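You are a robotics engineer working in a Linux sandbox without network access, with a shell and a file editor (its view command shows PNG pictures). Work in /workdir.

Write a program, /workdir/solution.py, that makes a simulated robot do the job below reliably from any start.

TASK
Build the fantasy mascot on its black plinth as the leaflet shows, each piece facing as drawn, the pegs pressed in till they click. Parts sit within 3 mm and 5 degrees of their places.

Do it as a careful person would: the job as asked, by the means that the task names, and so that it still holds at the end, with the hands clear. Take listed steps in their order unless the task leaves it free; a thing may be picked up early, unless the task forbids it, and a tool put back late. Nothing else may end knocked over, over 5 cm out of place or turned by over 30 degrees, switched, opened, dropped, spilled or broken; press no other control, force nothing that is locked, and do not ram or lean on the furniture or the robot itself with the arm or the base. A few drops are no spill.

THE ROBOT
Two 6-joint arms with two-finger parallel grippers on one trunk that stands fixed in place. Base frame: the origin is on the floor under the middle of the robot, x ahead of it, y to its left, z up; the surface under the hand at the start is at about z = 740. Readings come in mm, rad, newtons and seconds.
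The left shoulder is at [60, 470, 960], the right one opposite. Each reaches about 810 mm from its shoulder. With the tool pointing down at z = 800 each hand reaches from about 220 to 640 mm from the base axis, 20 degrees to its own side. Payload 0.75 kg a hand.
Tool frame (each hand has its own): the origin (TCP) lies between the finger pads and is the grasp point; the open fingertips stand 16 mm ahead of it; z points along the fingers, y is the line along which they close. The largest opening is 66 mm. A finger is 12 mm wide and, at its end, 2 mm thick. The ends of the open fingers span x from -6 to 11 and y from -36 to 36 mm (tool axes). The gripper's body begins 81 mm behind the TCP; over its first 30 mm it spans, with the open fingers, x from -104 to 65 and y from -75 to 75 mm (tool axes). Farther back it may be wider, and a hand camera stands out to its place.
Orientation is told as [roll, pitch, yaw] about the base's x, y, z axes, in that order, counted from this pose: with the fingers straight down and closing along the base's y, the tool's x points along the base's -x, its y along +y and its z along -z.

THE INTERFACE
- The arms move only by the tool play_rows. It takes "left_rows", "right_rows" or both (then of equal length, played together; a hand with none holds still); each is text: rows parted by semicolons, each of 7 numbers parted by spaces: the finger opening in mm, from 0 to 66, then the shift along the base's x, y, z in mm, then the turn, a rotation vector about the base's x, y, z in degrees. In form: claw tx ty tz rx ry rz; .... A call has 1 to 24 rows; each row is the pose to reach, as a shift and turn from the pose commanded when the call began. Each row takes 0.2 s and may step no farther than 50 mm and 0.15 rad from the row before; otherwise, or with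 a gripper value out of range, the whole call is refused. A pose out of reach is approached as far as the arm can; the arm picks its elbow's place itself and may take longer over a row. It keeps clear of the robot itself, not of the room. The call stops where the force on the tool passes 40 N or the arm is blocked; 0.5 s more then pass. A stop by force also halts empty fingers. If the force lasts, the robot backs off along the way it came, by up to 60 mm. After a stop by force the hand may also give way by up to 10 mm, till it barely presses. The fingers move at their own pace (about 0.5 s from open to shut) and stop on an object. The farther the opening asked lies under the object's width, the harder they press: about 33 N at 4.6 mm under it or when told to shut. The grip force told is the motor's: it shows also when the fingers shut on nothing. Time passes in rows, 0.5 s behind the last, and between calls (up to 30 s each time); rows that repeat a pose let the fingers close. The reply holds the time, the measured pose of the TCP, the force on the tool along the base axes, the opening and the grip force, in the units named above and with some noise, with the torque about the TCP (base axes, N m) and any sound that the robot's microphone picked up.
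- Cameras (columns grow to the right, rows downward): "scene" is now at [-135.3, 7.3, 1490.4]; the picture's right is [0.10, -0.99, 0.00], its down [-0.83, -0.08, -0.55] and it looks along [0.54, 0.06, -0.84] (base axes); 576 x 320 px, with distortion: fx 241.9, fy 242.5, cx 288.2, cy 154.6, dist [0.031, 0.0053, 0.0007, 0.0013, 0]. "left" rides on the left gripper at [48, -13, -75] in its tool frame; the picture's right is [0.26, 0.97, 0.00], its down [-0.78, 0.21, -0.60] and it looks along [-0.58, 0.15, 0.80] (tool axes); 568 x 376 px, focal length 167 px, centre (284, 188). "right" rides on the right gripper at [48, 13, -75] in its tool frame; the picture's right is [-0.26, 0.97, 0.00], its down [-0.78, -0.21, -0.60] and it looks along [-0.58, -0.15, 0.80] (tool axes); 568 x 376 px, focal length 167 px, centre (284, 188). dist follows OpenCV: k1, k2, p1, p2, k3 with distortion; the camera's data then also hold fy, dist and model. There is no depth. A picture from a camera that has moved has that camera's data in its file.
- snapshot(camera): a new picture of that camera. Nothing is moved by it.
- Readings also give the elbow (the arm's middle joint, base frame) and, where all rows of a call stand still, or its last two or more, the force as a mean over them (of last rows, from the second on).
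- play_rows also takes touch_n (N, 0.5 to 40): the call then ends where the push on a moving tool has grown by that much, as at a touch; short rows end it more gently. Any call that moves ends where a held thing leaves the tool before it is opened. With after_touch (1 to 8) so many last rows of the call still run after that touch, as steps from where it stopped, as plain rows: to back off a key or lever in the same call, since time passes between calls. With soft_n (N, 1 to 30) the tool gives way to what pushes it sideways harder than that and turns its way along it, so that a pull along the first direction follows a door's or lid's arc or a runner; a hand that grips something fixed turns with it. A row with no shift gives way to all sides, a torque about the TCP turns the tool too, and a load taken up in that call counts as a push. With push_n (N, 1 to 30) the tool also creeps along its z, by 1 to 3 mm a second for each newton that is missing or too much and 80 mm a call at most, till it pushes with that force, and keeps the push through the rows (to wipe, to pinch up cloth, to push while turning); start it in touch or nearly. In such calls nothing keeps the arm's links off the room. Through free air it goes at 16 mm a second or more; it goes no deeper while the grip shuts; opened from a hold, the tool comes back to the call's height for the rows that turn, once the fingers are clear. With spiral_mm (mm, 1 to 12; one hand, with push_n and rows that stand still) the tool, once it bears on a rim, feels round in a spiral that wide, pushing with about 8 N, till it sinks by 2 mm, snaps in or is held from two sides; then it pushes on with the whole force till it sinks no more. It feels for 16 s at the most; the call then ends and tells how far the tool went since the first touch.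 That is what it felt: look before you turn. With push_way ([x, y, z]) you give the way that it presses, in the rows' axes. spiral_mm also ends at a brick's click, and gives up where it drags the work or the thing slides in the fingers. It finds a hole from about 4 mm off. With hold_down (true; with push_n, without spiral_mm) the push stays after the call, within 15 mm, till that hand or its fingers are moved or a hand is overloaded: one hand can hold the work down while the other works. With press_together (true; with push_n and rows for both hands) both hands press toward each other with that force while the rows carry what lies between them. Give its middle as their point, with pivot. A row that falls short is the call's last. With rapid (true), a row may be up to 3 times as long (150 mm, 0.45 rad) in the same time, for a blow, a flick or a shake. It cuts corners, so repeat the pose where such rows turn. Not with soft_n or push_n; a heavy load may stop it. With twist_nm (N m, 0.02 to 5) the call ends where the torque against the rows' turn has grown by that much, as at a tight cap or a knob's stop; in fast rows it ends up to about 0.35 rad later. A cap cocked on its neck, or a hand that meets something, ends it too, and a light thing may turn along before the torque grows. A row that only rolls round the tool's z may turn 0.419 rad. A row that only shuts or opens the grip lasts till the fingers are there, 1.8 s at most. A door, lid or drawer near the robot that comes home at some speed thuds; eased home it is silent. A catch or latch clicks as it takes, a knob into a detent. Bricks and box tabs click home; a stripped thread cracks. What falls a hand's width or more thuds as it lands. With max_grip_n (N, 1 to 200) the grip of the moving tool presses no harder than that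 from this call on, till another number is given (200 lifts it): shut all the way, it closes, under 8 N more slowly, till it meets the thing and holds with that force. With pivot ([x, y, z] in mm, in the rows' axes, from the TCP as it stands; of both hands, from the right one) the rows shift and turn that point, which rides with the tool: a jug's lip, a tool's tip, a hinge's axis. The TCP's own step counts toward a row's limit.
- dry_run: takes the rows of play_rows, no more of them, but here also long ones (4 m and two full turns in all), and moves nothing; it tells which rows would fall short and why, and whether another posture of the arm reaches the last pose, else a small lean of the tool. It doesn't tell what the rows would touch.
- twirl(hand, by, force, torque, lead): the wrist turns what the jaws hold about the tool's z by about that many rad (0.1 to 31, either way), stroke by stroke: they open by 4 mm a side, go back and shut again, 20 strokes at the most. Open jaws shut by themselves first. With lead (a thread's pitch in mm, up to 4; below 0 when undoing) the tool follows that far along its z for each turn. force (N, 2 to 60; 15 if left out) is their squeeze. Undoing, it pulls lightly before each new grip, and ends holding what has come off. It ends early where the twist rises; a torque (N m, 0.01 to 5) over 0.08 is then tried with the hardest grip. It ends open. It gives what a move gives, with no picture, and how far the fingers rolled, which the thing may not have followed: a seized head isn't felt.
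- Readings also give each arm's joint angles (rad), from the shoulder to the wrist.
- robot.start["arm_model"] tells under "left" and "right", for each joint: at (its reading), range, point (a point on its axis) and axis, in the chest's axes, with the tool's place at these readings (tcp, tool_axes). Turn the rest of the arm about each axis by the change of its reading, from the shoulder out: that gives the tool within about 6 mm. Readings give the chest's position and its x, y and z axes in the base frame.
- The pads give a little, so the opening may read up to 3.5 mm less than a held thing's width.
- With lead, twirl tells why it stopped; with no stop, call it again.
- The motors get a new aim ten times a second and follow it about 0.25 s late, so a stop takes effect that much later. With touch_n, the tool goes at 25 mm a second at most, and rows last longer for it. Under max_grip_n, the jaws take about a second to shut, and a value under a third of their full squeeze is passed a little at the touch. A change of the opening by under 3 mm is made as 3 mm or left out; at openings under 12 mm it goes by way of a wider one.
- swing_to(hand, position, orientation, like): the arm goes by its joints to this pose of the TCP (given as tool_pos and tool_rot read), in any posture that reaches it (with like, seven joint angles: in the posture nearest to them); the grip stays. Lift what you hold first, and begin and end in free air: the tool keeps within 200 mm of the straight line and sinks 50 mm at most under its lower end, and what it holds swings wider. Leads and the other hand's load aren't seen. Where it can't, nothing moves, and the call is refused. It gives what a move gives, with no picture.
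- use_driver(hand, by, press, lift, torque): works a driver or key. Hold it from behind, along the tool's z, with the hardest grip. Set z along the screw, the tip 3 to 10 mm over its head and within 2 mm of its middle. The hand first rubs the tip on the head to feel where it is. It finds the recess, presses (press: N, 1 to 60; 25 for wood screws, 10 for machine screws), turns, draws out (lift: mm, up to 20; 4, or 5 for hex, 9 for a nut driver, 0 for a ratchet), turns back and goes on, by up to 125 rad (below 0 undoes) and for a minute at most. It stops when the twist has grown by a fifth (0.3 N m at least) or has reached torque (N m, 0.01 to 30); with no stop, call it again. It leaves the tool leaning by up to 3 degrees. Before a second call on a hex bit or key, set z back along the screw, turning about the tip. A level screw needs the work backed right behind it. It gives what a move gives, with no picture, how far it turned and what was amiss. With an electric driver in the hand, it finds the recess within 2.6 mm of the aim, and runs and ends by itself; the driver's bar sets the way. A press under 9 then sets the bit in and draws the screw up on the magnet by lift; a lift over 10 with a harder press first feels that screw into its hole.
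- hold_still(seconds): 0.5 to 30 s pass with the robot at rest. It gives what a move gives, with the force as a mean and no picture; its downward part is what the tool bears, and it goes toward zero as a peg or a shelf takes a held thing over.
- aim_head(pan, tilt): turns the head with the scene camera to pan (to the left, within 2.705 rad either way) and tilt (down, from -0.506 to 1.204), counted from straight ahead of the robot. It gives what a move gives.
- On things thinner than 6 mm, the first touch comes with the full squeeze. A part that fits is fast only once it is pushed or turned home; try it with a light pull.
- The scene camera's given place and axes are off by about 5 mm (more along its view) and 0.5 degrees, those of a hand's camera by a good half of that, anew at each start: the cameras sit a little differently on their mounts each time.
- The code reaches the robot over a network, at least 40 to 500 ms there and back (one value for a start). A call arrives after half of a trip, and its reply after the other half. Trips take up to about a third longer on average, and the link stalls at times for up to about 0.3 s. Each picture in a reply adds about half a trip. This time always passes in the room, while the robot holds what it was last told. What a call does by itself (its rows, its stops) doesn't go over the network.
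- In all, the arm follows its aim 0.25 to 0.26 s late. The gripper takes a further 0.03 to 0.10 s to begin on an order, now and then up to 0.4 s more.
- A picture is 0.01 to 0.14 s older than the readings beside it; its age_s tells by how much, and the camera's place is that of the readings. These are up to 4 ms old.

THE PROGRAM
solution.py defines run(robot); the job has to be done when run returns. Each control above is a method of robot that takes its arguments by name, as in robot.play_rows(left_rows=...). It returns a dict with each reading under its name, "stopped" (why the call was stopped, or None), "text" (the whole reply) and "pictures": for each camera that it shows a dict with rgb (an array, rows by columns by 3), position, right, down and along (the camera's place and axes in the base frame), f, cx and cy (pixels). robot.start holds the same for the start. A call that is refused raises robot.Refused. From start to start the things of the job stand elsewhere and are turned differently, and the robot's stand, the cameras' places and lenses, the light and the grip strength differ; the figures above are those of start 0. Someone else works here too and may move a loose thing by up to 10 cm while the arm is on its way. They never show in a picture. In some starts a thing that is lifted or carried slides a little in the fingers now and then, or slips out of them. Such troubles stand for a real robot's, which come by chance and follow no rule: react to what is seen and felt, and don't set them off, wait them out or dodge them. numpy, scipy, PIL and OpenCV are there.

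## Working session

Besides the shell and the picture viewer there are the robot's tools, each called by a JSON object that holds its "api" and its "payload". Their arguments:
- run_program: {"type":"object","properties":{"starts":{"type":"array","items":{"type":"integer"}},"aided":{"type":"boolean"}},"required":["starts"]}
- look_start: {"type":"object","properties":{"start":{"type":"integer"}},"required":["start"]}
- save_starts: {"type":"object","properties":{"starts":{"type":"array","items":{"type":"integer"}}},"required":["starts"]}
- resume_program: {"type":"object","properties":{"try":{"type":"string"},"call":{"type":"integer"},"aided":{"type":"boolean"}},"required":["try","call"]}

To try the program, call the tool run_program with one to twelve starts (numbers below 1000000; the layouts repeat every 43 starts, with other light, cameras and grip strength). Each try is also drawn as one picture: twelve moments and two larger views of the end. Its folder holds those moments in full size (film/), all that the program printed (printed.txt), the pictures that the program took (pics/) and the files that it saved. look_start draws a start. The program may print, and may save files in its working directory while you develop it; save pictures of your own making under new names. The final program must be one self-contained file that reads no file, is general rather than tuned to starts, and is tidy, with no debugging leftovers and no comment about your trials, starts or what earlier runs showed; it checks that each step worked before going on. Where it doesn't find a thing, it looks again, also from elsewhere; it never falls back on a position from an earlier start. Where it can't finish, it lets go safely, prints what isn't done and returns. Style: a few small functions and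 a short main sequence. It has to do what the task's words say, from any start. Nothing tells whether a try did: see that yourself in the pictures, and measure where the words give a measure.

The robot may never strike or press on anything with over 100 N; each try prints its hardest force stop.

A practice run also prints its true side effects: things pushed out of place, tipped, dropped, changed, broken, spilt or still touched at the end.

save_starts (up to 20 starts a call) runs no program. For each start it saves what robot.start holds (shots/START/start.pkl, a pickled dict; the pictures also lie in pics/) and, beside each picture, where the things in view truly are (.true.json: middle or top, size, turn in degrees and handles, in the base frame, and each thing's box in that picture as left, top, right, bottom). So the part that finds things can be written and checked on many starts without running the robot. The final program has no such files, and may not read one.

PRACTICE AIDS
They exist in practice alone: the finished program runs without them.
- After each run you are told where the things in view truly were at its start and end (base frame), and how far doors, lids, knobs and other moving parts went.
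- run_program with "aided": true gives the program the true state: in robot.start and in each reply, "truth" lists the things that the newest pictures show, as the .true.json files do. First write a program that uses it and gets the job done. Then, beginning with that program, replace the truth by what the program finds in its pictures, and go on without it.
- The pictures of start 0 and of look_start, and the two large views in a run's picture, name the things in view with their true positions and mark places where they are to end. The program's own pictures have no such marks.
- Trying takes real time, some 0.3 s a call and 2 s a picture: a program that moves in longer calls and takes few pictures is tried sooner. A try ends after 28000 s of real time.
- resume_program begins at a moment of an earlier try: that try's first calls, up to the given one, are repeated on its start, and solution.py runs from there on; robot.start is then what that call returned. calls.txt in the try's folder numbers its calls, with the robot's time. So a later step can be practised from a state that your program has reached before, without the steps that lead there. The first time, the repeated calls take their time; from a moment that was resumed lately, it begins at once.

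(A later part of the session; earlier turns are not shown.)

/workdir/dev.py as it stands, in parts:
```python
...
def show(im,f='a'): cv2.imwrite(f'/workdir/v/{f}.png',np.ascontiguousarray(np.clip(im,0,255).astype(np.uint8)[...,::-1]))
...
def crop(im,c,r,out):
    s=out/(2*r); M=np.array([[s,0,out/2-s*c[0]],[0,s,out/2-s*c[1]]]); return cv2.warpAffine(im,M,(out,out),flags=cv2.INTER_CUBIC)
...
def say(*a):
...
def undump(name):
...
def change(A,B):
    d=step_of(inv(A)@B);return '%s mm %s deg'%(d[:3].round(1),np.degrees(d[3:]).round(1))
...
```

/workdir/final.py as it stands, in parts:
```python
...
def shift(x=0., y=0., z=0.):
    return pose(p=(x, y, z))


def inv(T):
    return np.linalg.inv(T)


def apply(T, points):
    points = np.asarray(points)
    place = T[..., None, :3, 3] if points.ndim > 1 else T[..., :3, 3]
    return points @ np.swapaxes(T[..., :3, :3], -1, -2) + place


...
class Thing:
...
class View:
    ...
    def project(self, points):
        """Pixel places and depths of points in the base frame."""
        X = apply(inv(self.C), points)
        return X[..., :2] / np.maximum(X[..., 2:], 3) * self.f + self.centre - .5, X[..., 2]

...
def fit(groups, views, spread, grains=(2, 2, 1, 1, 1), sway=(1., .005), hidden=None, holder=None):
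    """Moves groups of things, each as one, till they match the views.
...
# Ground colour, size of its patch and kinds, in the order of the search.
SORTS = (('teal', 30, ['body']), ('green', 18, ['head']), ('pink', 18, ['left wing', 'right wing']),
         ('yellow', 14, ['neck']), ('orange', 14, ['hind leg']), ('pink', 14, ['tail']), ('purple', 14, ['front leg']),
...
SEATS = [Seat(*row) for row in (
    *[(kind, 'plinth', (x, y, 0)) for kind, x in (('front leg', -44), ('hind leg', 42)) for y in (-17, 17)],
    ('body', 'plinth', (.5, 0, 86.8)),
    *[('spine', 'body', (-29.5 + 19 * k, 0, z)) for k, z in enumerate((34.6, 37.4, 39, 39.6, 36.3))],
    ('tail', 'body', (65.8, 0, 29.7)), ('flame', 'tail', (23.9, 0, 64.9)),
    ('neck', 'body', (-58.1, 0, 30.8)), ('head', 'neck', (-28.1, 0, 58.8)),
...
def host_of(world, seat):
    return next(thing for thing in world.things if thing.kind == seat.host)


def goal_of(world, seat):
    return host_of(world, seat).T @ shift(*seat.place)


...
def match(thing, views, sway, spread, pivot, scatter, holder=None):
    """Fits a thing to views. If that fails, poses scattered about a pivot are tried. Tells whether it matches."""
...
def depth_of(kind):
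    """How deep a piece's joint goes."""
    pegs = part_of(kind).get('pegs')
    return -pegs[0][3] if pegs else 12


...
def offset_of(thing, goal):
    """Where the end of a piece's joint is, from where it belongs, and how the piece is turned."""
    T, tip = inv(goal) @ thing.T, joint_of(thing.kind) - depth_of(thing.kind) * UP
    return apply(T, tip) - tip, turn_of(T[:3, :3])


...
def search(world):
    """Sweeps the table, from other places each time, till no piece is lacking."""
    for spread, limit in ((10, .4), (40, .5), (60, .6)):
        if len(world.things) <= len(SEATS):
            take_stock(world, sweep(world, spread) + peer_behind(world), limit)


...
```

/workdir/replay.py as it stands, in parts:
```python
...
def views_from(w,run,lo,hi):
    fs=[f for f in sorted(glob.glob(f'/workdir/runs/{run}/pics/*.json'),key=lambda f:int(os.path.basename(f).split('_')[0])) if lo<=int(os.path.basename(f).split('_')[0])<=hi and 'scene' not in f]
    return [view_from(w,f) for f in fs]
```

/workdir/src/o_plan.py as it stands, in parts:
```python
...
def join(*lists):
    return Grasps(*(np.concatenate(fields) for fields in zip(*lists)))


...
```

```bash
cd /workdir && cat > t.py <<'E'
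import re,glob,numpy as np
order=[-29.5,-10.5,8.5,27.5,46.5]
def vecs(l): return [np.array(v.split(),float) for v in re.findall(r'\[([-\d. ]*)\]',l.split('] ',1)[1])]
for f in sorted(glob.glob('runs/055_start*/say.txt')):
    L=open(f).read().split('\n')
    turns=np.mean([vecs(l)[1] for l in L if 'TURNS spine' in l][:2],0)
    on=False
    for l in L:
        if 'TURNS spine' in l: break
        if 'PLAN spine' in l:
            on=True; seat=float(l.split('(')[1].split(',')[0]); ho=l.split(') ')[1].split()[:2]
        if not on: continue
        if 'PLAN spine' in l or 'ANEW' in l:
            v=vecs(l); at,z,y=v[0],v[1],v[2]; R=np.c_[np.cross(y,z),y,z]; anew='ANEW' in l
        if 'shut spine' in l: ch=[]
        if 'match spine' in l and 'ch' in dir(): ch.append(round((R@vecs(l)[-1])[2],1))
        if ' measure ' in l: ch.append(vecs(l)[3][2])
        if 'PRESSED' in l and l.strip().endswith(' 1'):
            print(f[14:17],seat,ho,'anew' if anew else '    ',at,z,'changes',np.array(ch),'sum %.1f'%sum(ch),'TURN %.1f'%turns[order.index(seat)])
E
python3 t.py; sed -n 1,200p src/d_compare.py | grep -n "def fit" -A62; grep -n "def grasps_of" -A40 src/n_grasp.py
```

```text
382 8.5 ['right', '0']      [ 9.  0. 16.] [ 0.81 -0.   -0.59] changes [-1.1 -2.3 -0.4  1.  -0.7] sum -3.5 TURN -2.6
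382 27.5 ['right', '0']      [ 8. -0. 14.] [ 0.63 -0.   -0.78] changes [-0.7  2.  -0.   1.9 -0. ] sum 3.2 TURN 2.8
382 -29.5 ['right', '0']      [ 9. -0. 15.] [ 0.71 -0.   -0.71] changes [ 0.9  1.7  0.9  1.7 -2.9] sum 2.3 TURN 1.6
382 -10.5 ['right', '0']      [ 5.  0. 18.] [ 0.63 -0.   -0.78] changes [ 1.2 -1.1 -1.4  1.2  1.7 -1.7  0.4 -1.   0.6] sum -0.1 TURN -3.5
382 46.5 ['right', '0'] anew [ 0.  0. 21.] [-0.99  0.    0.1 ] changes [-0.4] sum -0.4 TURN 4.7
383 8.5 ['right', '0'] anew [ 1.  7. 12.] [-0.13  0.87 -0.48] changes [1.6] sum 1.6 TURN -2.2
383 46.5 ['right', '0']      [ 3.  0. 17.] [ 0. -0. -1.] changes [-2.7 -3.  -0.7] sum -6.4 TURN 1.4
383 -10.5 ['right', '0']      [ 2.  0. 18.] [-0.36  0.   -0.93] changes [ 0.7 -1.2  0.9] sum 0.4 TURN -0.9
383 -29.5 ['right', '0']      [ 2.  0. 18.] [-0.26  0.   -0.97] changes [-0.3  3.6  0.4] sum 3.7 TURN 1.7
383 27.5 ['right', '0'] anew [ 0.  0. 20.] [-0.99  0.   -0.16] changes [-2.3] sum -2.3 TURN -1.9
384 8.5 ['right', '0']      [ 9.  0. 16.] [ 0.81 -0.   -0.59] changes [-1.2 -1.4 -0. ] sum -2.6 TURN -0.2
384 46.5 ['right', '0']      [ 9. -0. 16.] [ 0.81 -0.   -0.59] changes [-0.4  1.2 -0.6] sum 0.2 TURN 1.5
384 -10.5 ['right', '0'] anew [ 1.  2. 20.] [ 0.73 -0.68 -0.  ] changes [-2.2] sum -2.2 TURN -6.3
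384 -29.5 ['right', '0']      [ 3.  0. 21.] [ 0.81 -0.   -0.59] changes [0.4 2.1 0.7] sum 3.2 TURN -1.1
384 27.5 ['left', '0'] anew [ 3.  0. 17.] [ 0. -0. -1.] changes [1.7] sum 1.7 TURN 1.2
385 8.5 ['right', '0']      [-5.  0. 12.] [-0.87  0.   -0.5 ] changes [3.1 6.5 0.8] sum 10.4 TURN 0.3
385 27.5 ['left', '0']      [6. 0. 9.] [ 0.5  -0.   -0.87] changes [ 0.2 -1.4  1.   0.3  1.  -2.1  5.4 -2.1 -1.8  4.2 -1.8 -2.   1.9 -2.
  1.8 -0.6] sum 2.0 TURN 1.0
385 -10.5 ['right', '0'] anew [ 2.  0. 25.] [ 0.98 -0.   -0.19] changes [7.5] sum 7.5 TURN 2.6
385 -29.5 ['right', '0']      [ 1.  0. 18.] [-0.59  0.   -0.81] changes [-0.2  3.7 -1.8  1.1  1.8 -0.4] sum 4.2 TURN 0.1
385 46.5 ['right', '0'] anew [ 2.  0. 16.] [-0.97  0.    0.26] changes [0.3] sum 0.3 TURN 0.9
386 8.5 ['right', '0']      [ 3.  0. 17.] [ 0. -0. -1.] changes [-0.5  0.7  0.2] sum 0.4 TURN -1.1
386 27.5 ['right', '0']      [ 3.  0. 17.] [ 0. -0. -1.] changes [ 0.2  0.8 -0.9] sum 0.1 TURN 0.5
386 -10.5 ['right', '0']      [ 3.  0. 17.] [ 0. -0. -1.] changes [2.8 2.2 0.5] sum 5.5 TURN -0.3
386 -29.5 ['right', '0']      [ 2.  0. 18.] [-0.26  0.   -0.97] changes [-0.9  0.9 -0.4] sum -0.4 TURN -1.9
386 46.5 ['right', '0']      [ 3.  0. 17.] [ 0. -0. -1.] changes [0.7 1.6 0.4] sum 2.7 TURN -1.2
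387 8.5 ['right', '0']      [-2.  0. 20.] [-0.83  0.   -0.56] changes [-2.7 -1.3  0.7] sum -3.3 TURN -2.1
387 27.5 ['right', '0']      [ 2.  0. 18.] [-0.26  0.   -0.97] changes [-0.2  1.8 -0.3] sum 1.3 TURN -1.0
387 -10.5 ['right', '0']      [ 2.  0. 18.] [-0.36  0.   -0.93] changes [-0.1  0.8  0.7] sum 1.4 TURN 1.4
387 -29.5 ['right', '0']      [ 2.  0. 18.] [-0.36  0.   -0.93] changes [-0.4 -2.4  0.8] sum -2.0 TURN 1.1
387 46.5 ['right', '0']      [ 2.  0. 18.] [-0.26  0.   -0.97] changes [ 0.1  1.5 -0. ] sum 1.6 TURN -1.1
80:def grasps_of(kind):
81-    """All grasps in which the pads meet a piece squarely."""
82-    step = 2. if length_of(kind) > 150 else 1.
83-    angles, depths = np.array(list(product(np.arange(24) * np.pi / 12, (13, 10.5, 7, 2)))).T
84-    tools = pose(spin(1, angles)) @ pose(p=np.c_[-PAD_MIDDLE + 0 * depths, 0 * depths, -depths])
85-    spots = np.array([pad_spots(margin) for margin in (0, 2.5, -2.5, 0)])
86-    places, found = apply(tools, spots.reshape(-1, 3))[..., ::2], []
87-    for frame in stations(kind):
88-        slid = places - np.outer(np.repeat([0, 0, 0, 5], spots.shape[1]), frame[2, :3:2])
89-        points = apply(inv(frame), cloud(kind, step)[0])
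90-        heights = relief(points, 1.3 * step, slid).reshape(2, len(tools), 4, -1)
91-        pad = heights[:, :, 0] - spots[0, :, 1]
92-        reach, outer, inner, below = np.moveaxis((heights - spots[..., 1]).max(3), 2, 0)
93-        shares = np.maximum(pad - reach[..., None] + .4, 0)
94-        touch = shares @ spots[0] / shares.sum(2, keepdims=True)
95-        width, middle = reach.sum(0), (reach[0] - reach[1]) / 2
96-        passage = 2 * np.maximum(heights[0, :, :2].max((1, 2)) - middle, heights[1, :, :2].max((1, 2)) + middle)
97-        cost = (np.maximum(outer - reach, 0) ** 2).sum(0) + (np.maximum(width - inner.sum(0), 0) / .7) ** 2
98-        cost += (norm(touch[0] - touch[1]) / (2 + width / 8)) ** 2 + (np.maximum(8 - width, 0) / 3) ** 2
99-        cost += (np.maximum(np.abs(touch[..., 2].mean(0) - 3) - 4, 0) / 7) ** 2
100-        wedge = (below.sum(0) - width) / 5
101-        G = frame @ tools @ pose(p=np.outer(middle, [0, 1, 0]))
102-        fields = G, width, passage, wedge, cost + unsteadiness(kind, points, width), 0 * G[:, 0, :3]
103-        found.append([field[(cost < 3) & (passage < 62)] for field in fields])
104-    grasps = join(*found)
105-    tips = apply(inv(grasps.G), hull_of(kind)[::3] + middle_of(kind))
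106-    grasps = grasps.take(~((tips[..., 2] < -60) & (np.abs(tips[..., 0]) < 70)).any(1))
107-    lever = norm(apply(inv(grasps.G), middle_of(kind))[:, ::2] - [PAD_MIDDLE, 3]) / BALANCE.get(kind, np.inf)
108-    grasps = grasps.plus(np.where(lever < 2.5, lever ** 2, np.inf))
109-    grasps = join(grasps, grasps._replace(G=grasps.G @ pose(spin(2, np.pi), [2 * PAD_MIDDLE, 0, 0])))
110-    from_camera = cKDTree(cloud(kind, 3.)[0]).query(apply(grasps.G, np.array([48, 0, -75])))[0]
111-    return grasps.plus(short_of(from_camera, 55, 28, 20))
112-
113-
114-def about_pads(turns):
115-    return pose(turn(turns), [PAD_MIDDLE, 0, 10]) @ shift(-PAD_MIDDLE, 0, -10)
116-
117-
118-@lru_cache
119-def pinches_of(kind):
120-    """The square grasps, and skewed ones that are good enough to carry a piece a little way."""
```

```bash
cd /workdir && cat replay.py | head -50; ls runs/055_start383 | head -50 | tr '\n' ' '; awk '$1>=1395 && $1<=1458' runs/055_start383/calls.txt | grep -n snapshot | cut -c1-100; ls runs/055_start383/pics | grep png | tail -130 | head -60 | tr '\n' ' '; grep -n "def " dev.py
```

```text
from cases import *
import json
def view_from(w,f):
    d=json.load(open(f));name=f[:-5].split('_')[-1];d['rgb']=cv2.imread(f[:-5]+'.png')[...,::-1].copy()
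    arm=next((a for a in w.arms if a.name==name),None)
    if arm:
        C=pose(Rotation.from_matrix(np.array([d[k] for k in('right','down','along')]).T).as_matrix(),d['position'])
        arm.reading=joints_for(arm.side,C@inv(lens(arm.side)));arm.other.reading=home(arm.other)
    v=View(w,name,d);v.call=int(os.path.basename(f).split('_')[0]);return v
def views_from(w,run,lo,hi):
    fs=[f for f in sorted(glob.glob(f'/workdir/runs/{run}/pics/*.json'),key=lambda f:int(os.path.basename(f).split('_')[0])) if lo<=int(os.path.basename(f).split('_')[0])<=hi and 'scene' not in f]
    return [view_from(w,f) for f in fs]
calls.txt ck10_773.pkl ck11_848.pkl ck12_905.pkl ck13_985.pkl ck14_1041.pkl ck15_1159.pkl ck16_1204.pkl ck17_1265.pkl ck18_1331.pkl ck19_1386.pkl ck19_1701.pkl ck1_270.pkl ck2_307.pkl ck3_383.pkl ck4_429.pkl ck5_487.pkl ck6_566.pkl ck7_608.pkl ck8_652.pkl ck9_700.pkl draw_498.pkl draw_580.pkl draw_624.pkl draw_667.pkl draw_715.pkl film film.png pics printed.txt say.txt solution.py state.pkl survey.pkl trouble_1053.pkl trouble_1073.pkl trouble_1096.pkl trouble_1273.pkl trouble_1463.pkl trouble_1546.pkl trouble_1554.pkl trouble_1562.pkl trouble_1570.pkl trouble_1578.pkl trouble_1586.pkl trouble_1594.pkl trouble_1602.pkl trouble_1610.pkl trouble_1618.pkl trouble_1626.pkl 4:1398 2723.4 s snapshot
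8:1402 2744.0 s snapshot
9:1403 2744.1 s snapshot
19:1413 2757.2 s snapshot
20:1414 2757.2 s snapshot
26:1420 2808.8 s snapshot
27:1421 2808.9 s snapshot
33:1427 2820.9 s snapshot
34:1428 2820.9 s snapshot
37:1431 2832.4 s snapshot
39:1433 2838.2 s snapshot
41:1435 2841.7 s snapshot
48:1442 2864.4 s snapshot
49:1443 2864.5 s snapshot
51:1445 2875.3 s snapshot
64:1458 2899.1 s snapshot
454_left.png 457_left.png 463_left.png 464_right.png 474_left.png 475_right.png 478_right.png 489_left.png 491_left.png 493_left.png 496_right.png 506_right.png 508_right.png 510_left.png 514_left.png 516_left.png 521_left.png 522_right.png 535_left.png 536_right.png 539_right.png 543_right.png 548_right.png 550_right.png 553_right.png 556_left.png 558_left.png 562_left.png 563_right.png 576_left.png 577_right.png 581_left.png 587_left.png 592_left.png 593_right.png 596_left.png 603_left.png 616_left.png 617_right.png 621_right.png 628_right.png 632_right.png 634_right.png 637_right.png 640_left.png 643_left.png 652_left.png 653_right.png 660_left.png 661_right.png 665_right.png 672_right.png 678_right.png 680_right.png 683_right.png 686_left.png 690_left.png 696_left.png 697_right.png 705_left.png 3:def show(im,f='a'): cv2.imwrite(f'/workdir/v/{f}.png',np.ascontiguousarray(np.clip(im,0,255).astype(np.uint8)[...,::-1]))
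4:def sheet(ims,n):
6:def crop(im,c,r,out):
10:def say(*a):
13:def note_move(arm,way,still): MOVES.append((arm.name,np.array(way),arm.aim,arm.q,arm.offset,arm.trim,still,arm.load and arm.load.kind,CLOCK[0]))
15:def snapshot(world,name):
18:    def __init__(s,r): s.r=r;s.start=r.start;s.Refused=r.Refused
19:    def __getattr__(s,n):
20:        def call(**k):
28:def dump(obj,name):
32:        def persistent_id(s,o): return o.__name__ if isinstance(o,type) and globals().get(o.__name__) is o and o.__module__==__name__ else None
36:    def __new__(c,*a): return Sighting(a[0],*a[-2:])
38:    def __new__(c,*a): return Grasps(*(a+(0*a[0][:,0,:3],))[:6])
39:def undump(name):
41:        def persistent_load(s,n): return {'Sighting':OldS,'Grasps':OldG}.get(n) or globals()[n]
51:def describe(t):
54:def overlay(v,t,size=200,pad=1.):
58:def change(A,B):
60:def ncalls(run): return int([l for l in open(f'/workdir/runs/{run}/calls.txt') if l.strip()][-1].split()[0].strip(':.'))
61:def revive(path,robot):
65:def shots(views,things,name,size=260):
71:def topmap(w,s=1.):
80:def tell(g): return 'cost %.1f at %s z %s y %s w %.0f p %.0f wedge %.2f'%(g.cost[0],apply(g.G[0],np.array([4,0,10.])).round(0),g.G[0,:3,2].round(2),g.G[0,:3,1].round(2),g.width[0],g.passage[0],g.wedge[0])
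81:def report(w,thing,seat,missing):
86:def underside(w,arm):
97:def trouble_dump(w,e):
101:def hardest(w,seats):
104:def clear_site(w):
106:def fill(w,seat):
110:def full(robot):
114:def dots(v,things,colour=(0,255,0)):
119:def short(robot):
124:def odd_pose(w,t):
127:def medium(robot):
```

```bash
cd /workdir && cat > t.py <<'E'
from replay import *
w=undump('runs/055_start383/trouble_1463.pkl')
w=w[0] if isinstance(w,tuple) else w
vs=views_from(w,'055_start383',1413,1446)
print([(v.call,v.arm.name) for v in vs])
ims=[cv2.imread(glob.glob(f'runs/055_start383/pics/{v.call}_*.png')[0])[...,::-1] for v in vs]
ims=[cv2.putText(np.ascontiguousarray(cv2.resize(im,(426,282))),str(v.call),(5,20),0,.6,(255,255,0),2) for im,v in zip(ims,vs)]
while len(ims)%4: ims.append(0*ims[0])
show(np.vstack([np.hstack(ims[i:i+4]) for i in range(0,len(ims),4)]),'a')
E
python3 t.py; sed -n 40,70p dev.py; sed -n 95,113p dev.py; grep -n "^def fit" -A58 src/*.py | cut -d- -f3- 
```

```text
[(1418, 'right'), (1423, 'left'), (1424, 'right'), (1431, 'left'), (1432, 'right'), (1434, 'left'), (1439, 'right'), (1441, 'right'), (1446, 'left')]
    class U(pickle.Unpickler):
        def persistent_load(s,n): return {'Sighting':OldS,'Grasps':OldG}.get(n) or globals()[n]
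    o=U(open(name,'rb')).load();w=o[0]
    if not hasattr(w,'extent'):
        w.extent=np.array([[400.,-300],[450,300]]);w.widen(np.vstack(w.decks()+[t.middle for t in w.things]));w.clicks=0
        for a in w.arms: a.world=w
    if not hasattr(w,'berths'): w.berths=list(w.racks)
    for a in w.arms:
        if not hasattr(a,'base'): a.base=pose()
    return o
NAME={'front leg':'front leg','big hind leg':'hind leg','ruffed neck':'neck','curved tail':'tail','tail flame':'flame','back spine':'spine','mascot head':'head','mascot body':'body','mascot plinth':'plinth'}
def describe(t):
    p=cloud(t.kind,2.)[0];c=apply(t.T,(p.min(0)+p.max(0))/2)
    return '%s %s yaw %.0f tilt %.0f low %.1f'%(t.kind,c.round(1),np.degrees(np.arctan2(t.T[1,0],t.T[0,0])),np.degrees(np.arccos(np.clip(t.T[2,2],-1,1))),t.points()[:,2].min())
def overlay(v,t,size=200,pad=1.):
    v.hook=lambda L:(L['image'],L['expected']*(.5+.5*L['free'][...,None]));o=compare(v,v.front([t]),cloud(t.kind,v.step(t,.6)),inv(v.C)@t.T,1,t.kind!='plinth');v.hook=None
    if o is None: return [np.zeros((size,size,3),np.uint8)]*2
    h,w=o[0].shape[:2];return [crop(np.clip(a*1.3,0,255).astype(np.uint8),(w/2,h/2),max(h,w)/2*pad,size) for a in o[:2]]
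def change(A,B):
    d=step_of(inv(A)@B);return '%s mm %s deg'%(d[:3].round(1),np.degrees(d[3:]).round(1))
def ncalls(run): return int([l for l in open(f'/workdir/runs/{run}/calls.txt') if l.strip()][-1].split()[0].strip(':.'))
def revive(path,robot):
    w=undump(path)[0];w.robot=Spy(robot)
    for a in w.arms: a.astray=False;a.note(robot.start)
    return w
def shots(views,things,name,size=260):
    ims=[]
    for v in views:
        ims.append(cv2.resize(v.image,(size*568//376,size)))
        for t in things: ims+=overlay(v,t,size)
    n=len(ims)//len(views);im=np.vstack([np.hstack(ims[i:i+n]) for i in range(0,len(ims),n)]);cv2.imwrite(name+'.png',np.ascontiguousarray(im[...,::-1]))
        travel(w,o,q[i],still=True);V=both_views(w);fit_load(arm,V);out.append((V,t.T))
    dump((w,out),'under_%s.pkl'%t.kind);travel(w,o,home(o))
def trouble_dump(w,e):
    import traceback
    say('TROUBLE',CLOCK[1],e,[f.name for f in traceback.extract_tb(e.__traceback__)]);dump((w,MOVES[-40:],VIEWS[-14:]),'trouble_%d.pkl'%CLOCK[1])
_fill,_clear_site,_hardest=fill,clear_site,hardest
def hardest(w,seats):
    try: return _hardest(w,seats)
    except StopIteration: return seats[0]
def clear_site(w):
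    dump((w,),'survey.pkl');say('FOUND',len(w.things)-1,w.extent.ravel());_clear_site(w)
def fill(w,seat):
    try: return seat.host!='plinth' and not any(t.seated and t.kind==seat.host for t in w.things) or seat.kind=='body' and len(assembly(w))<5 or _fill(w,seat)
    except Trouble as e: say('GAVE UP',e);print(e);clear_hands(w);return True
    finally: dump((w,),'ck%d_%d.pkl'%(len(assembly(w))-1,CLOCK[1]))
def full(robot):
    try: run(Spy(robot))
    finally:
        if VIEWS: dump((VIEWS[-1].world,MOVES,VIEWS),'state.pkl')
src/h_view.py:137:def fit(groups, views, spread, grains=(2, 2, 1, 1, 1), sway=(1., .005), hidden=None, holder=None):
    """Moves groups of things, each as one, till they match the views.

    spread (mm, rad) tells for each group how far off it may be, sway the same for the cameras;
    grains are the sizes of a pixel, round by round. The first group rides with the holder, if one is given.
    Returns for each group its misfit and the information on its pose, taken at its first thing.
    """
    n = len(groups)
    frames = [group[0].T @ shift(*middle_of(group[0].kind)) for group in groups]
    priors = block_diag(*[weight(*s) for s in spread], *[weight(*s) for s in np.broadcast_to(sway, (len(views), 2))])
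    fronts = {(view, thing): hidden[v] if hidden else view.front([thing])
              for v, view in enumerate(views) for group in groups for thing in group}
    total, cameras = np.zeros(len(priors)), [view.C for view in views]
    for grain in grains:
        H, g, sums = priors.copy(), -priors @ total, np.zeros((3, n))
        for (k, group), (v, view) in product(enumerate(groups), enumerate(views)):
            for thing in group:
                T = inv(cameras[v]) @ view.drift(None if k else holder) @ thing.T
                level = int(np.clip(grain * view.f / max(apply(T, middle_of(thing.kind))[2], 40) + .3, 1, 4))
                model = cloud(thing.kind, view.step(thing, .65 * level))
                found = compare(view, fronts[view, thing], model, T, level, thing.kind != 'plinth')
                if found:
                    J = np.zeros((6, len(priors)))
                    J[:, 6 * k:6 * k + 6] = adjoint(inv(thing.T) @ frames[k])
                    J[:, 6 * (n + v):6 * (n + v) + 6] = -adjoint(inv(T))
                    normal, pull = doubt_depth(thing.kind, T, *found[:2])
                    H, g = H + J.T @ normal @ J, g + J.T @ pull
                    sums[:, k] += found[2] * found[3] ** .5, found[3] ** .5, found[3]
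        step = 1.3 * np.linalg.solve(H, g)
        total += step
        moves = step_pose(step.reshape(-1, 6))
        for k, group in enumerate(groups):
            for thing in group:
                thing.T = frames[k] @ moves[k] @ inv(frames[k]) @ thing.T
            frames[k] = frames[k] @ moves[k]
        cameras = [C @ move for C, move in zip(cameras, moves[n:])]
    return Fit(np.where(sums[2] > 0, sums[0] / np.maximum(sums[1], 1), 1), sums[2], inv(H), frames)

src/p_hands.py:100:def fit_load(arm, views):
    """Measures how a piece sits in a hand, where it may have slid or swung."""
    check_hold(arm)
    found = match(arm.load, views, sways(views, arm), (2.5, .1), *leeway(arm, arm.load), arm)
    arm.grip = inv(arm.tool) @ arm.load.T
    return found


def come_to(world, arm, thing, grasp, floor=None):
    """Takes a hand to the pose behind a grasp."""
    if not arm.load:
        arm.claw = crowding(Obstacles(world, [thing]), arm, grasp, thing.T, floor)[1][0]
    q = arm.joints_for(thing.T @ grasp.G[0] @ pose(p=np.outer([-BACK, 0], UP)))
    make_room(world, arm, *q)
    travel(world, arm, q[0])


def come_to_loose(world, arm, thing, grasp):
    """Comes to a piece on the table, and measures from there how it lies."""
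    come_to(world, arm, thing, grasp, floor_of(thing))
    if not match(thing, [snapshot(world, arm.name)], (.3, .001), (2, .04), *leeway(None, thing)):
        raise Trouble('the %s is not where it was' % thing.kind)


def grain(view, grid, racked):
    """The fine pattern that a picture shows on a grid of points in the racks' tops."""
    free = (racked & (view.sample(shrink(view.front(), 7), grid) > view.project(grid)[1] - 8)).astype(np.float32)
    seen = np.log(view.sample(view.level(1).mean(2), grid) + 10) * free
    return (blur(seen, 1) / (blur(free, 1) + 1e-3) - blur(seen, 4) / (blur(free, 4) + 1e-3)) * free


def draw_out(world, arm):
    """Wiggles the held piece out of a rack. If the rack comes along, it is set back."""
    T, foot, before = arm.tool, lowest_of(arm.load), snapshot(world, arm.name)
    grid = np.dstack([*np.mgrid[-50.:51, -50:51] + foot[:2, None, None], np.full((101, 101), DECK - 2)])
    racked, height = in_rack(world, grid - 5 * UP), DECK + 8 - foot[2]
    pattern = grain(before, grid, racked)[4:-4, 4:-4]
    wiggles = [pose(spin(2, .06 * (-1) ** k), foot + .8 * spin(2, 2.1 * k)[0] + 2 * k * UP) @ shift(*-foot) @ T for k in range(7)]
    play({arm: [resting_aim(arm, arm.q)]})
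    glide(arm, *wiggles, shift(z=height) @ T, pace=.15)
    after, rise = snapshot(world, arm.name), arm.tool[:3, 3] - T[:3, 3]
    stays, rises = (cv2.matchTemplate(grain(after, grid + moved, racked), pattern, cv2.TM_CCORR_NORMED).max() for moved in (0, rise))
    say('  DRAW', stays, rises, round(height - rise[2], 1), CLOCK[1], change(T, arm.tool), arm.force); dump((world, before, after, grid), 'draw_%d.pkl' % CLOCK[1])  # DEV
    if rises > max(stays + .12, .7) or rise[2] < height - 5:
        kind = arm.load.kind
        glide(arm, T, pace=.1)
        let_go(arm, arm.grasp.passage[0] + 12)
        raise Trouble('the %s sticks in the rack' % kind)


def pick(world, thing, arm, grasp):
    racked = in_rack(world, lowest_of(thing))
    come_to_loose(world, arm, thing, grasp)
    take_hold(arm, thing, grasp)
    if racked:
        draw_out(world, arm)
    glide(arm, shift(z=RISE - 20 * racked) @ arm.tool, pace=.25)
    fit_load(arm, [snapshot(world, arm.name)])
```

View /workdir/v/a.png

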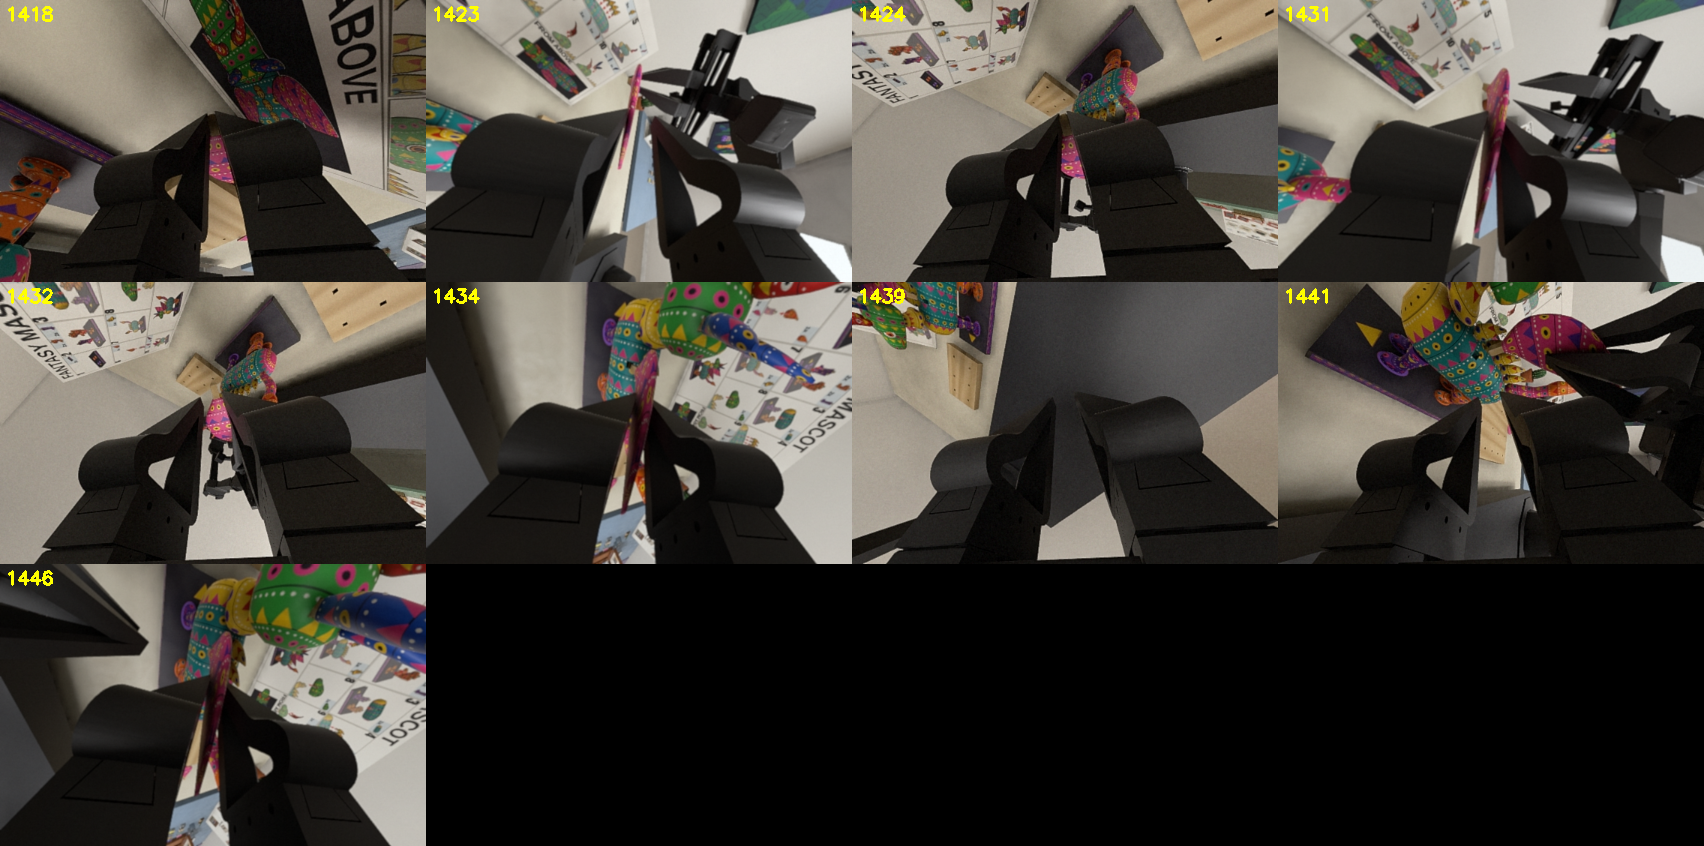

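```bash
cd /workdir && cat > t.py <<'E'
from replay import *
w,M,V=undump('runs/055_start383/trouble_1463.pkl')
seat=next(s for s in SEATS if s.kind=='right wing');goal=goal_of(w,seat);body=host_of(w,seat)
print(depth_of('right wing'),[(i,v.arm.name) for i,v in enumerate(V)])
ims=[]
for i,v in enumerate(V):
    if not 2<=i<=9: continue
    t=Thing('right wing',goal@shift(z=11.5 if i>5 else 30));b=Thing('body',body.T)
    r=fit([[b]],[v],[(3,(.001,.001,.01))],(3,2,1.4,1,1,.7),(.3,.002))
    g=b.T@inv(body.T)@goal
    ok=match(t,[v],(.3,.002),(5,.1),shift(*t.middle),[12,12,12,.05,.05,.05])
    print(i,v.arm.name,'body',r.misfit,change(body.T,b.T),ok,offset_of(t,g)[0].round(1),np.degrees(offset_of(t,g)[1]).round(1))
    p=v.project(apply(g,np.zeros(3)))[0]
    ims.append(crop(np.clip(v.image*1.3,0,255).astype(np.uint8),p,60,400))
show(np.vstack([np.hstack(ims[:4]),np.hstack(ims[4:8])]),'a')
E
python3 t.py 2>&1 | grep -v "^\[" | cut -c1-200
```

```text
16 [(0, 'left'), (1, 'right'), (2, 'left'), (3, 'right'), (4, 'right'), (5, 'left'), (6, 'left'), (7, 'left'), (8, 'right'), (9, 'left'), (10, 'left'), (11, 'right'), (12, 'left'), (13, 'right')]
2 left body [0.478] [ 0.5  1.5 -1.2] mm [-0.   0.   0.1] deg False [-0.5 -1.4 31.2] [ 0.  -0.  -0.1]
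3 right body [0.103] [1.3 0.9 0.1] mm [ 0.  -0.  -0.2] deg False [-1.3 -1.  29.9] [-0.   0.   0.2]
4 right body [1.] [-0.   0.1  0.5] mm [-0.  0.  0.] deg False [ 0.  -0.1 29.5] [ 0. -0. -0.]
5 left body [0.293] [ 0.1  0.3 -1.1] mm [ 0.   0.  -0.4] deg False [-0.2 -0.4 31.1] [-0.  -0.   0.4]
6 left body [0.333] [ 0.2  0.5 -1. ] mm [ 0.   0.  -0.4] deg False [-0.3 -0.6 12.5] [-0.  -0.   0.4]
7 left body [0.361] [ 0.   0.8 -1. ] mm [ 0.  -0.  -0.2] deg False [-0.1 -0.9 12.5] [-0.   0.   0.2]
8 right body [1.] [ 0.1 -0.2  0.5] mm [ 0.   0.  -0.1] deg False [-0.1  0.1 11. ] [-0.  -0.   0.1]
9 left body [0.182] [ 0.2  0.9 -1.4] mm [ 0.  -0.   0.2] deg False [-0.1 -0.8 12.9] [-0.   0.  -0.2]
```

View /workdir/v/a.png

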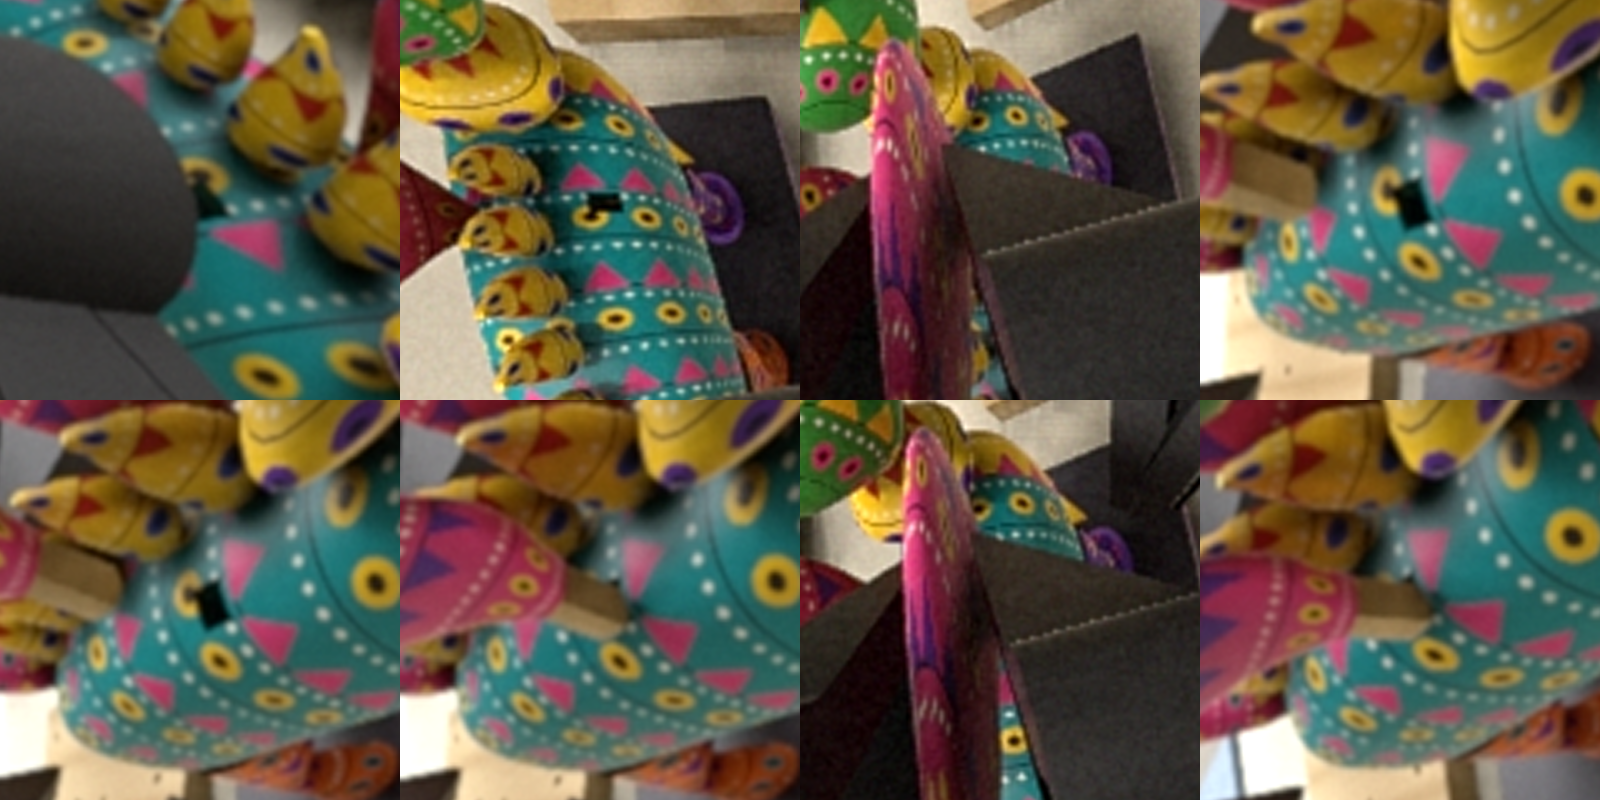

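```bash
cd /workdir && cat > t.py <<'E'
import re,glob,numpy as np,collections
from dev import *
D=collections.defaultdict(list);I=collections.defaultdict(list);S=collections.defaultdict(list)
for f in sorted(glob.glob('runs/05[0-5]_start*/say.txt')):
    for l in open(f):
        if ' PLAN ' in l: kind=' '.join(l.split('PLAN ')[1].split('(')[0].split())
        m=re.search(r'seen (True|False) \[([^\]]*)\]',l)
        if m: D[kind].append(float(m.group(2).split()[2]))
        m=re.search(r'in\? (True|False) \[([^\]]*)\]',l)
        if m: I[kind].append(float(m.group(2).split()[2]))
        m=re.search(r'SEAT .* True \[([^\]]*)\]',l)
        if m: S[kind].append(float(m.group(1).split()[2]))
for k in D: print(k,depth_of(k),len(D[k]),'seen',np.sort(D[k])[-5:].round(1),'in?',np.sort(I[k])[-8:].round(1),'seat',np.sort(S[k])[-3:])
E
python3 t.py; sed -n 85,110p src/f_arm.py; sed -n 1,23p src/o_plan.py; cat ed.py; grep -n "compress" src/*.py | cut -c1-120
```

```text
hind leg 12 40 seen [3.5 3.7 4.3 4.8 5.4] in? [11.7 11.8 12.  12.2 12.5 12.6 12.6 12.7] seat [1.5 1.9 3.9]
front leg 12 37 seen [2.5 2.5 3.  3.  3.3] in? [ 9.6 10.  10.3 10.9 11.3 11.6 12.  12.4] seat [1.4 2.2 3.1]
body 12 20 seen [ 7.9  8.9  9.6 10.2 10.5] in? [ 9.6  9.8 10.2 10.3 11.  11.3 11.3 11.4] seat [0.2 0.3 0.5]
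spine 14 85 seen [ 9.4 10.1 11.  11.1 11.4] in? [11.4 11.5 11.6 11.9 12.  12.3 12.6 12.7] seat [1.4 1.4 1.4]
tail 16 16 seen [1.9 2.2 2.3 2.7 3.2] in? [ 7.7  7.9  8.   8.4  8.5  9.2  9.3 15.1] seat [1.3 1.4 1.5]
flame 12 17 seen [3.8 4.4 4.8 7.7 7.7] in? [ 6.   6.1  6.4  7.1  7.7  7.8  9.5 11.3] seat [1.1 1.5 1.6]
neck 16 16 seen [2.4 2.4 2.6 3.7 4.1] in? [13.4 13.6 14.5 14.5 14.6 14.8 15.2 15.4] seat [1.1 1.2 1.2]
head 12 16 seen [1.8 1.8 2.1 2.1 2.4] in? [4.8 5.  5.  5.4 5.5 5.9 6.  6.6] seat [1.5 1.6 1.6]
left horn 14 16 seen [1.8 1.8 2.7 3.2 3.8] in? [6.4 6.5 6.5 6.9 7.  7.  7.4 7.5] seat [0.1 0.2 0.9]
right horn 14 16 seen [1.9 2.  2.3 2.9 6.3] in? [6.7 6.7 6.9 7.  7.  7.3 7.4 7.8] seat [0.  0.1 1.1]
left ear 14 16 seen [2.5 2.9 3.3 4.5 4.6] in? [ 7.5  7.6  7.9  8.6 10.6 11.8 11.8 12.4] seat [0.1 0.6 1. ]
right ear 14 16 seen [2.7 2.8 3.2 3.6 8. ] in? [ 8.8  8.8 10.4 11.  11.1 11.1 11.9 12.1] seat [0.1 0.9 1.3]
left wing 16 16 seen [2.5 2.6 3.  3.2 4. ] in? [ 7.7  7.7  7.7  8.2  8.6  8.9  9.2 13.4] seat [1.5 1.6 1.7]
right wing 16 19 seen [ 5.2  6.3 11.4 12.9 13.1] in? [13.8 14.1 14.1 14.3 14.5 14.7 15.  15.4] seat [1.2 1.3 1.5]


def play(aims, rest=1, **options):
    """Plays a list of aims for each given arm and returns the last reply."""
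    count = max(len(a) for a in aims.values()) + rest
    aims = {arm: np.array(a)[np.minimum(np.arange(count), len(a) - 1)] for arm, a in aims.items()}
    world = next(iter(aims)).world
    for i in range(0, count, 24):
        rows = {arm.name + '_rows': arm.rows(a[i:i + 24]) for arm, a in aims.items()}
        reply = world.call('play_rows', **rows, **options)
        for arm, a in aims.items():
            arm.aim = a[i:i + 24][-1]
        if cut_short(reply):
            say('CUT', [line for line in reply['text'].split('\n') if 'row' in line])  # DEV
            for arm in world.arms:
                arm.resync()
            break
    return reply
# ---------------------------------------------------------------- planning the way of a piece

BACK, RISE, HAND_OVER = 42., 30., 2.5
PLAYS = np.array([8., 5.5, 3.])
Seat = namedtuple('Seat', 'kind host place')
# The leaflet's steps: each piece with the one that it sits on, and its place on that.
SEATS = [Seat(*row) for row in (
    *[(kind, 'plinth', (x, y, 0)) for kind, x in (('front leg', -44), ('hind leg', 42)) for y in (-17, 17)],
    ('body', 'plinth', (.5, 0, 86.8)),
    *[('spine', 'body', (-29.5 + 19 * k, 0, z)) for k, z in enumerate((34.6, 37.4, 39, 39.6, 36.3))],
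    ('tail', 'body', (65.8, 0, 29.7)), ('flame', 'tail', (23.9, 0, 64.9)),
    ('neck', 'body', (-58.1, 0, 30.8)), ('head', 'neck', (-28.1, 0, 58.8)),
    ('left horn', 'head', (5.6, -10, 22.7)), ('right horn', 'head', (5.6, 10, 22.7)),
    ('left ear', 'head', (31.2, -12, 23.8)), ('right ear', 'head', (31.2, 12, 23.8)),
    ('left wing', 'body', (-20.3, -17, 33)), ('right wing', 'body', (-20.3, 17, 33)))]
STEPS = [list(step) for _, step in groupby(SEATS, lambda seat: seat.kind.split()[-1])]
# Where a piece's joint lies in its own frame, if not at the origin.
JOINTS = {'body': (0, 0, -28.6), 'head': (16.4, 0, -18.8)}
THIN_PEGGED = ('spine', 'flame', 'horn', 'ear')
# Where the fingertips may press on top of a piece.
SPOTS = {'body': [(-44, 0), (42, 0), (0, 0)], 'head': [(16.4, 0)]}


def sub(f,old,new,n=1):
    p='/workdir/src/'+f+'.py';s=open(p).read()
    assert s.count(old)>=1,('missing',f,old[:60])
    assert n==0 or s.count(old)==n,('count',f,s.count(old),old[:60])
    open(p,'w').write(s.replace(old,new))
def redef(f,name,new):
    import re
    p='/workdir/src/'+f+'.py';s=open(p).read()
    m=re.search(r'^def %s\(.*?(?=\n\n\n|\n*\Z)'%name,s,re.S|re.M);assert m,(f,name)
    open(p,'w').write(s[:m.start()]+new.strip('\n')+s[m.end():])
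src/a_geo.py:10:from itertools import compress, groupby, product
src/s_main.py:179:    for each in compress(before, ~(found & found[0])):
src/s_main.py:183:    move_mascot(world, [host, *compress(things, found[1:])], before[host])
```

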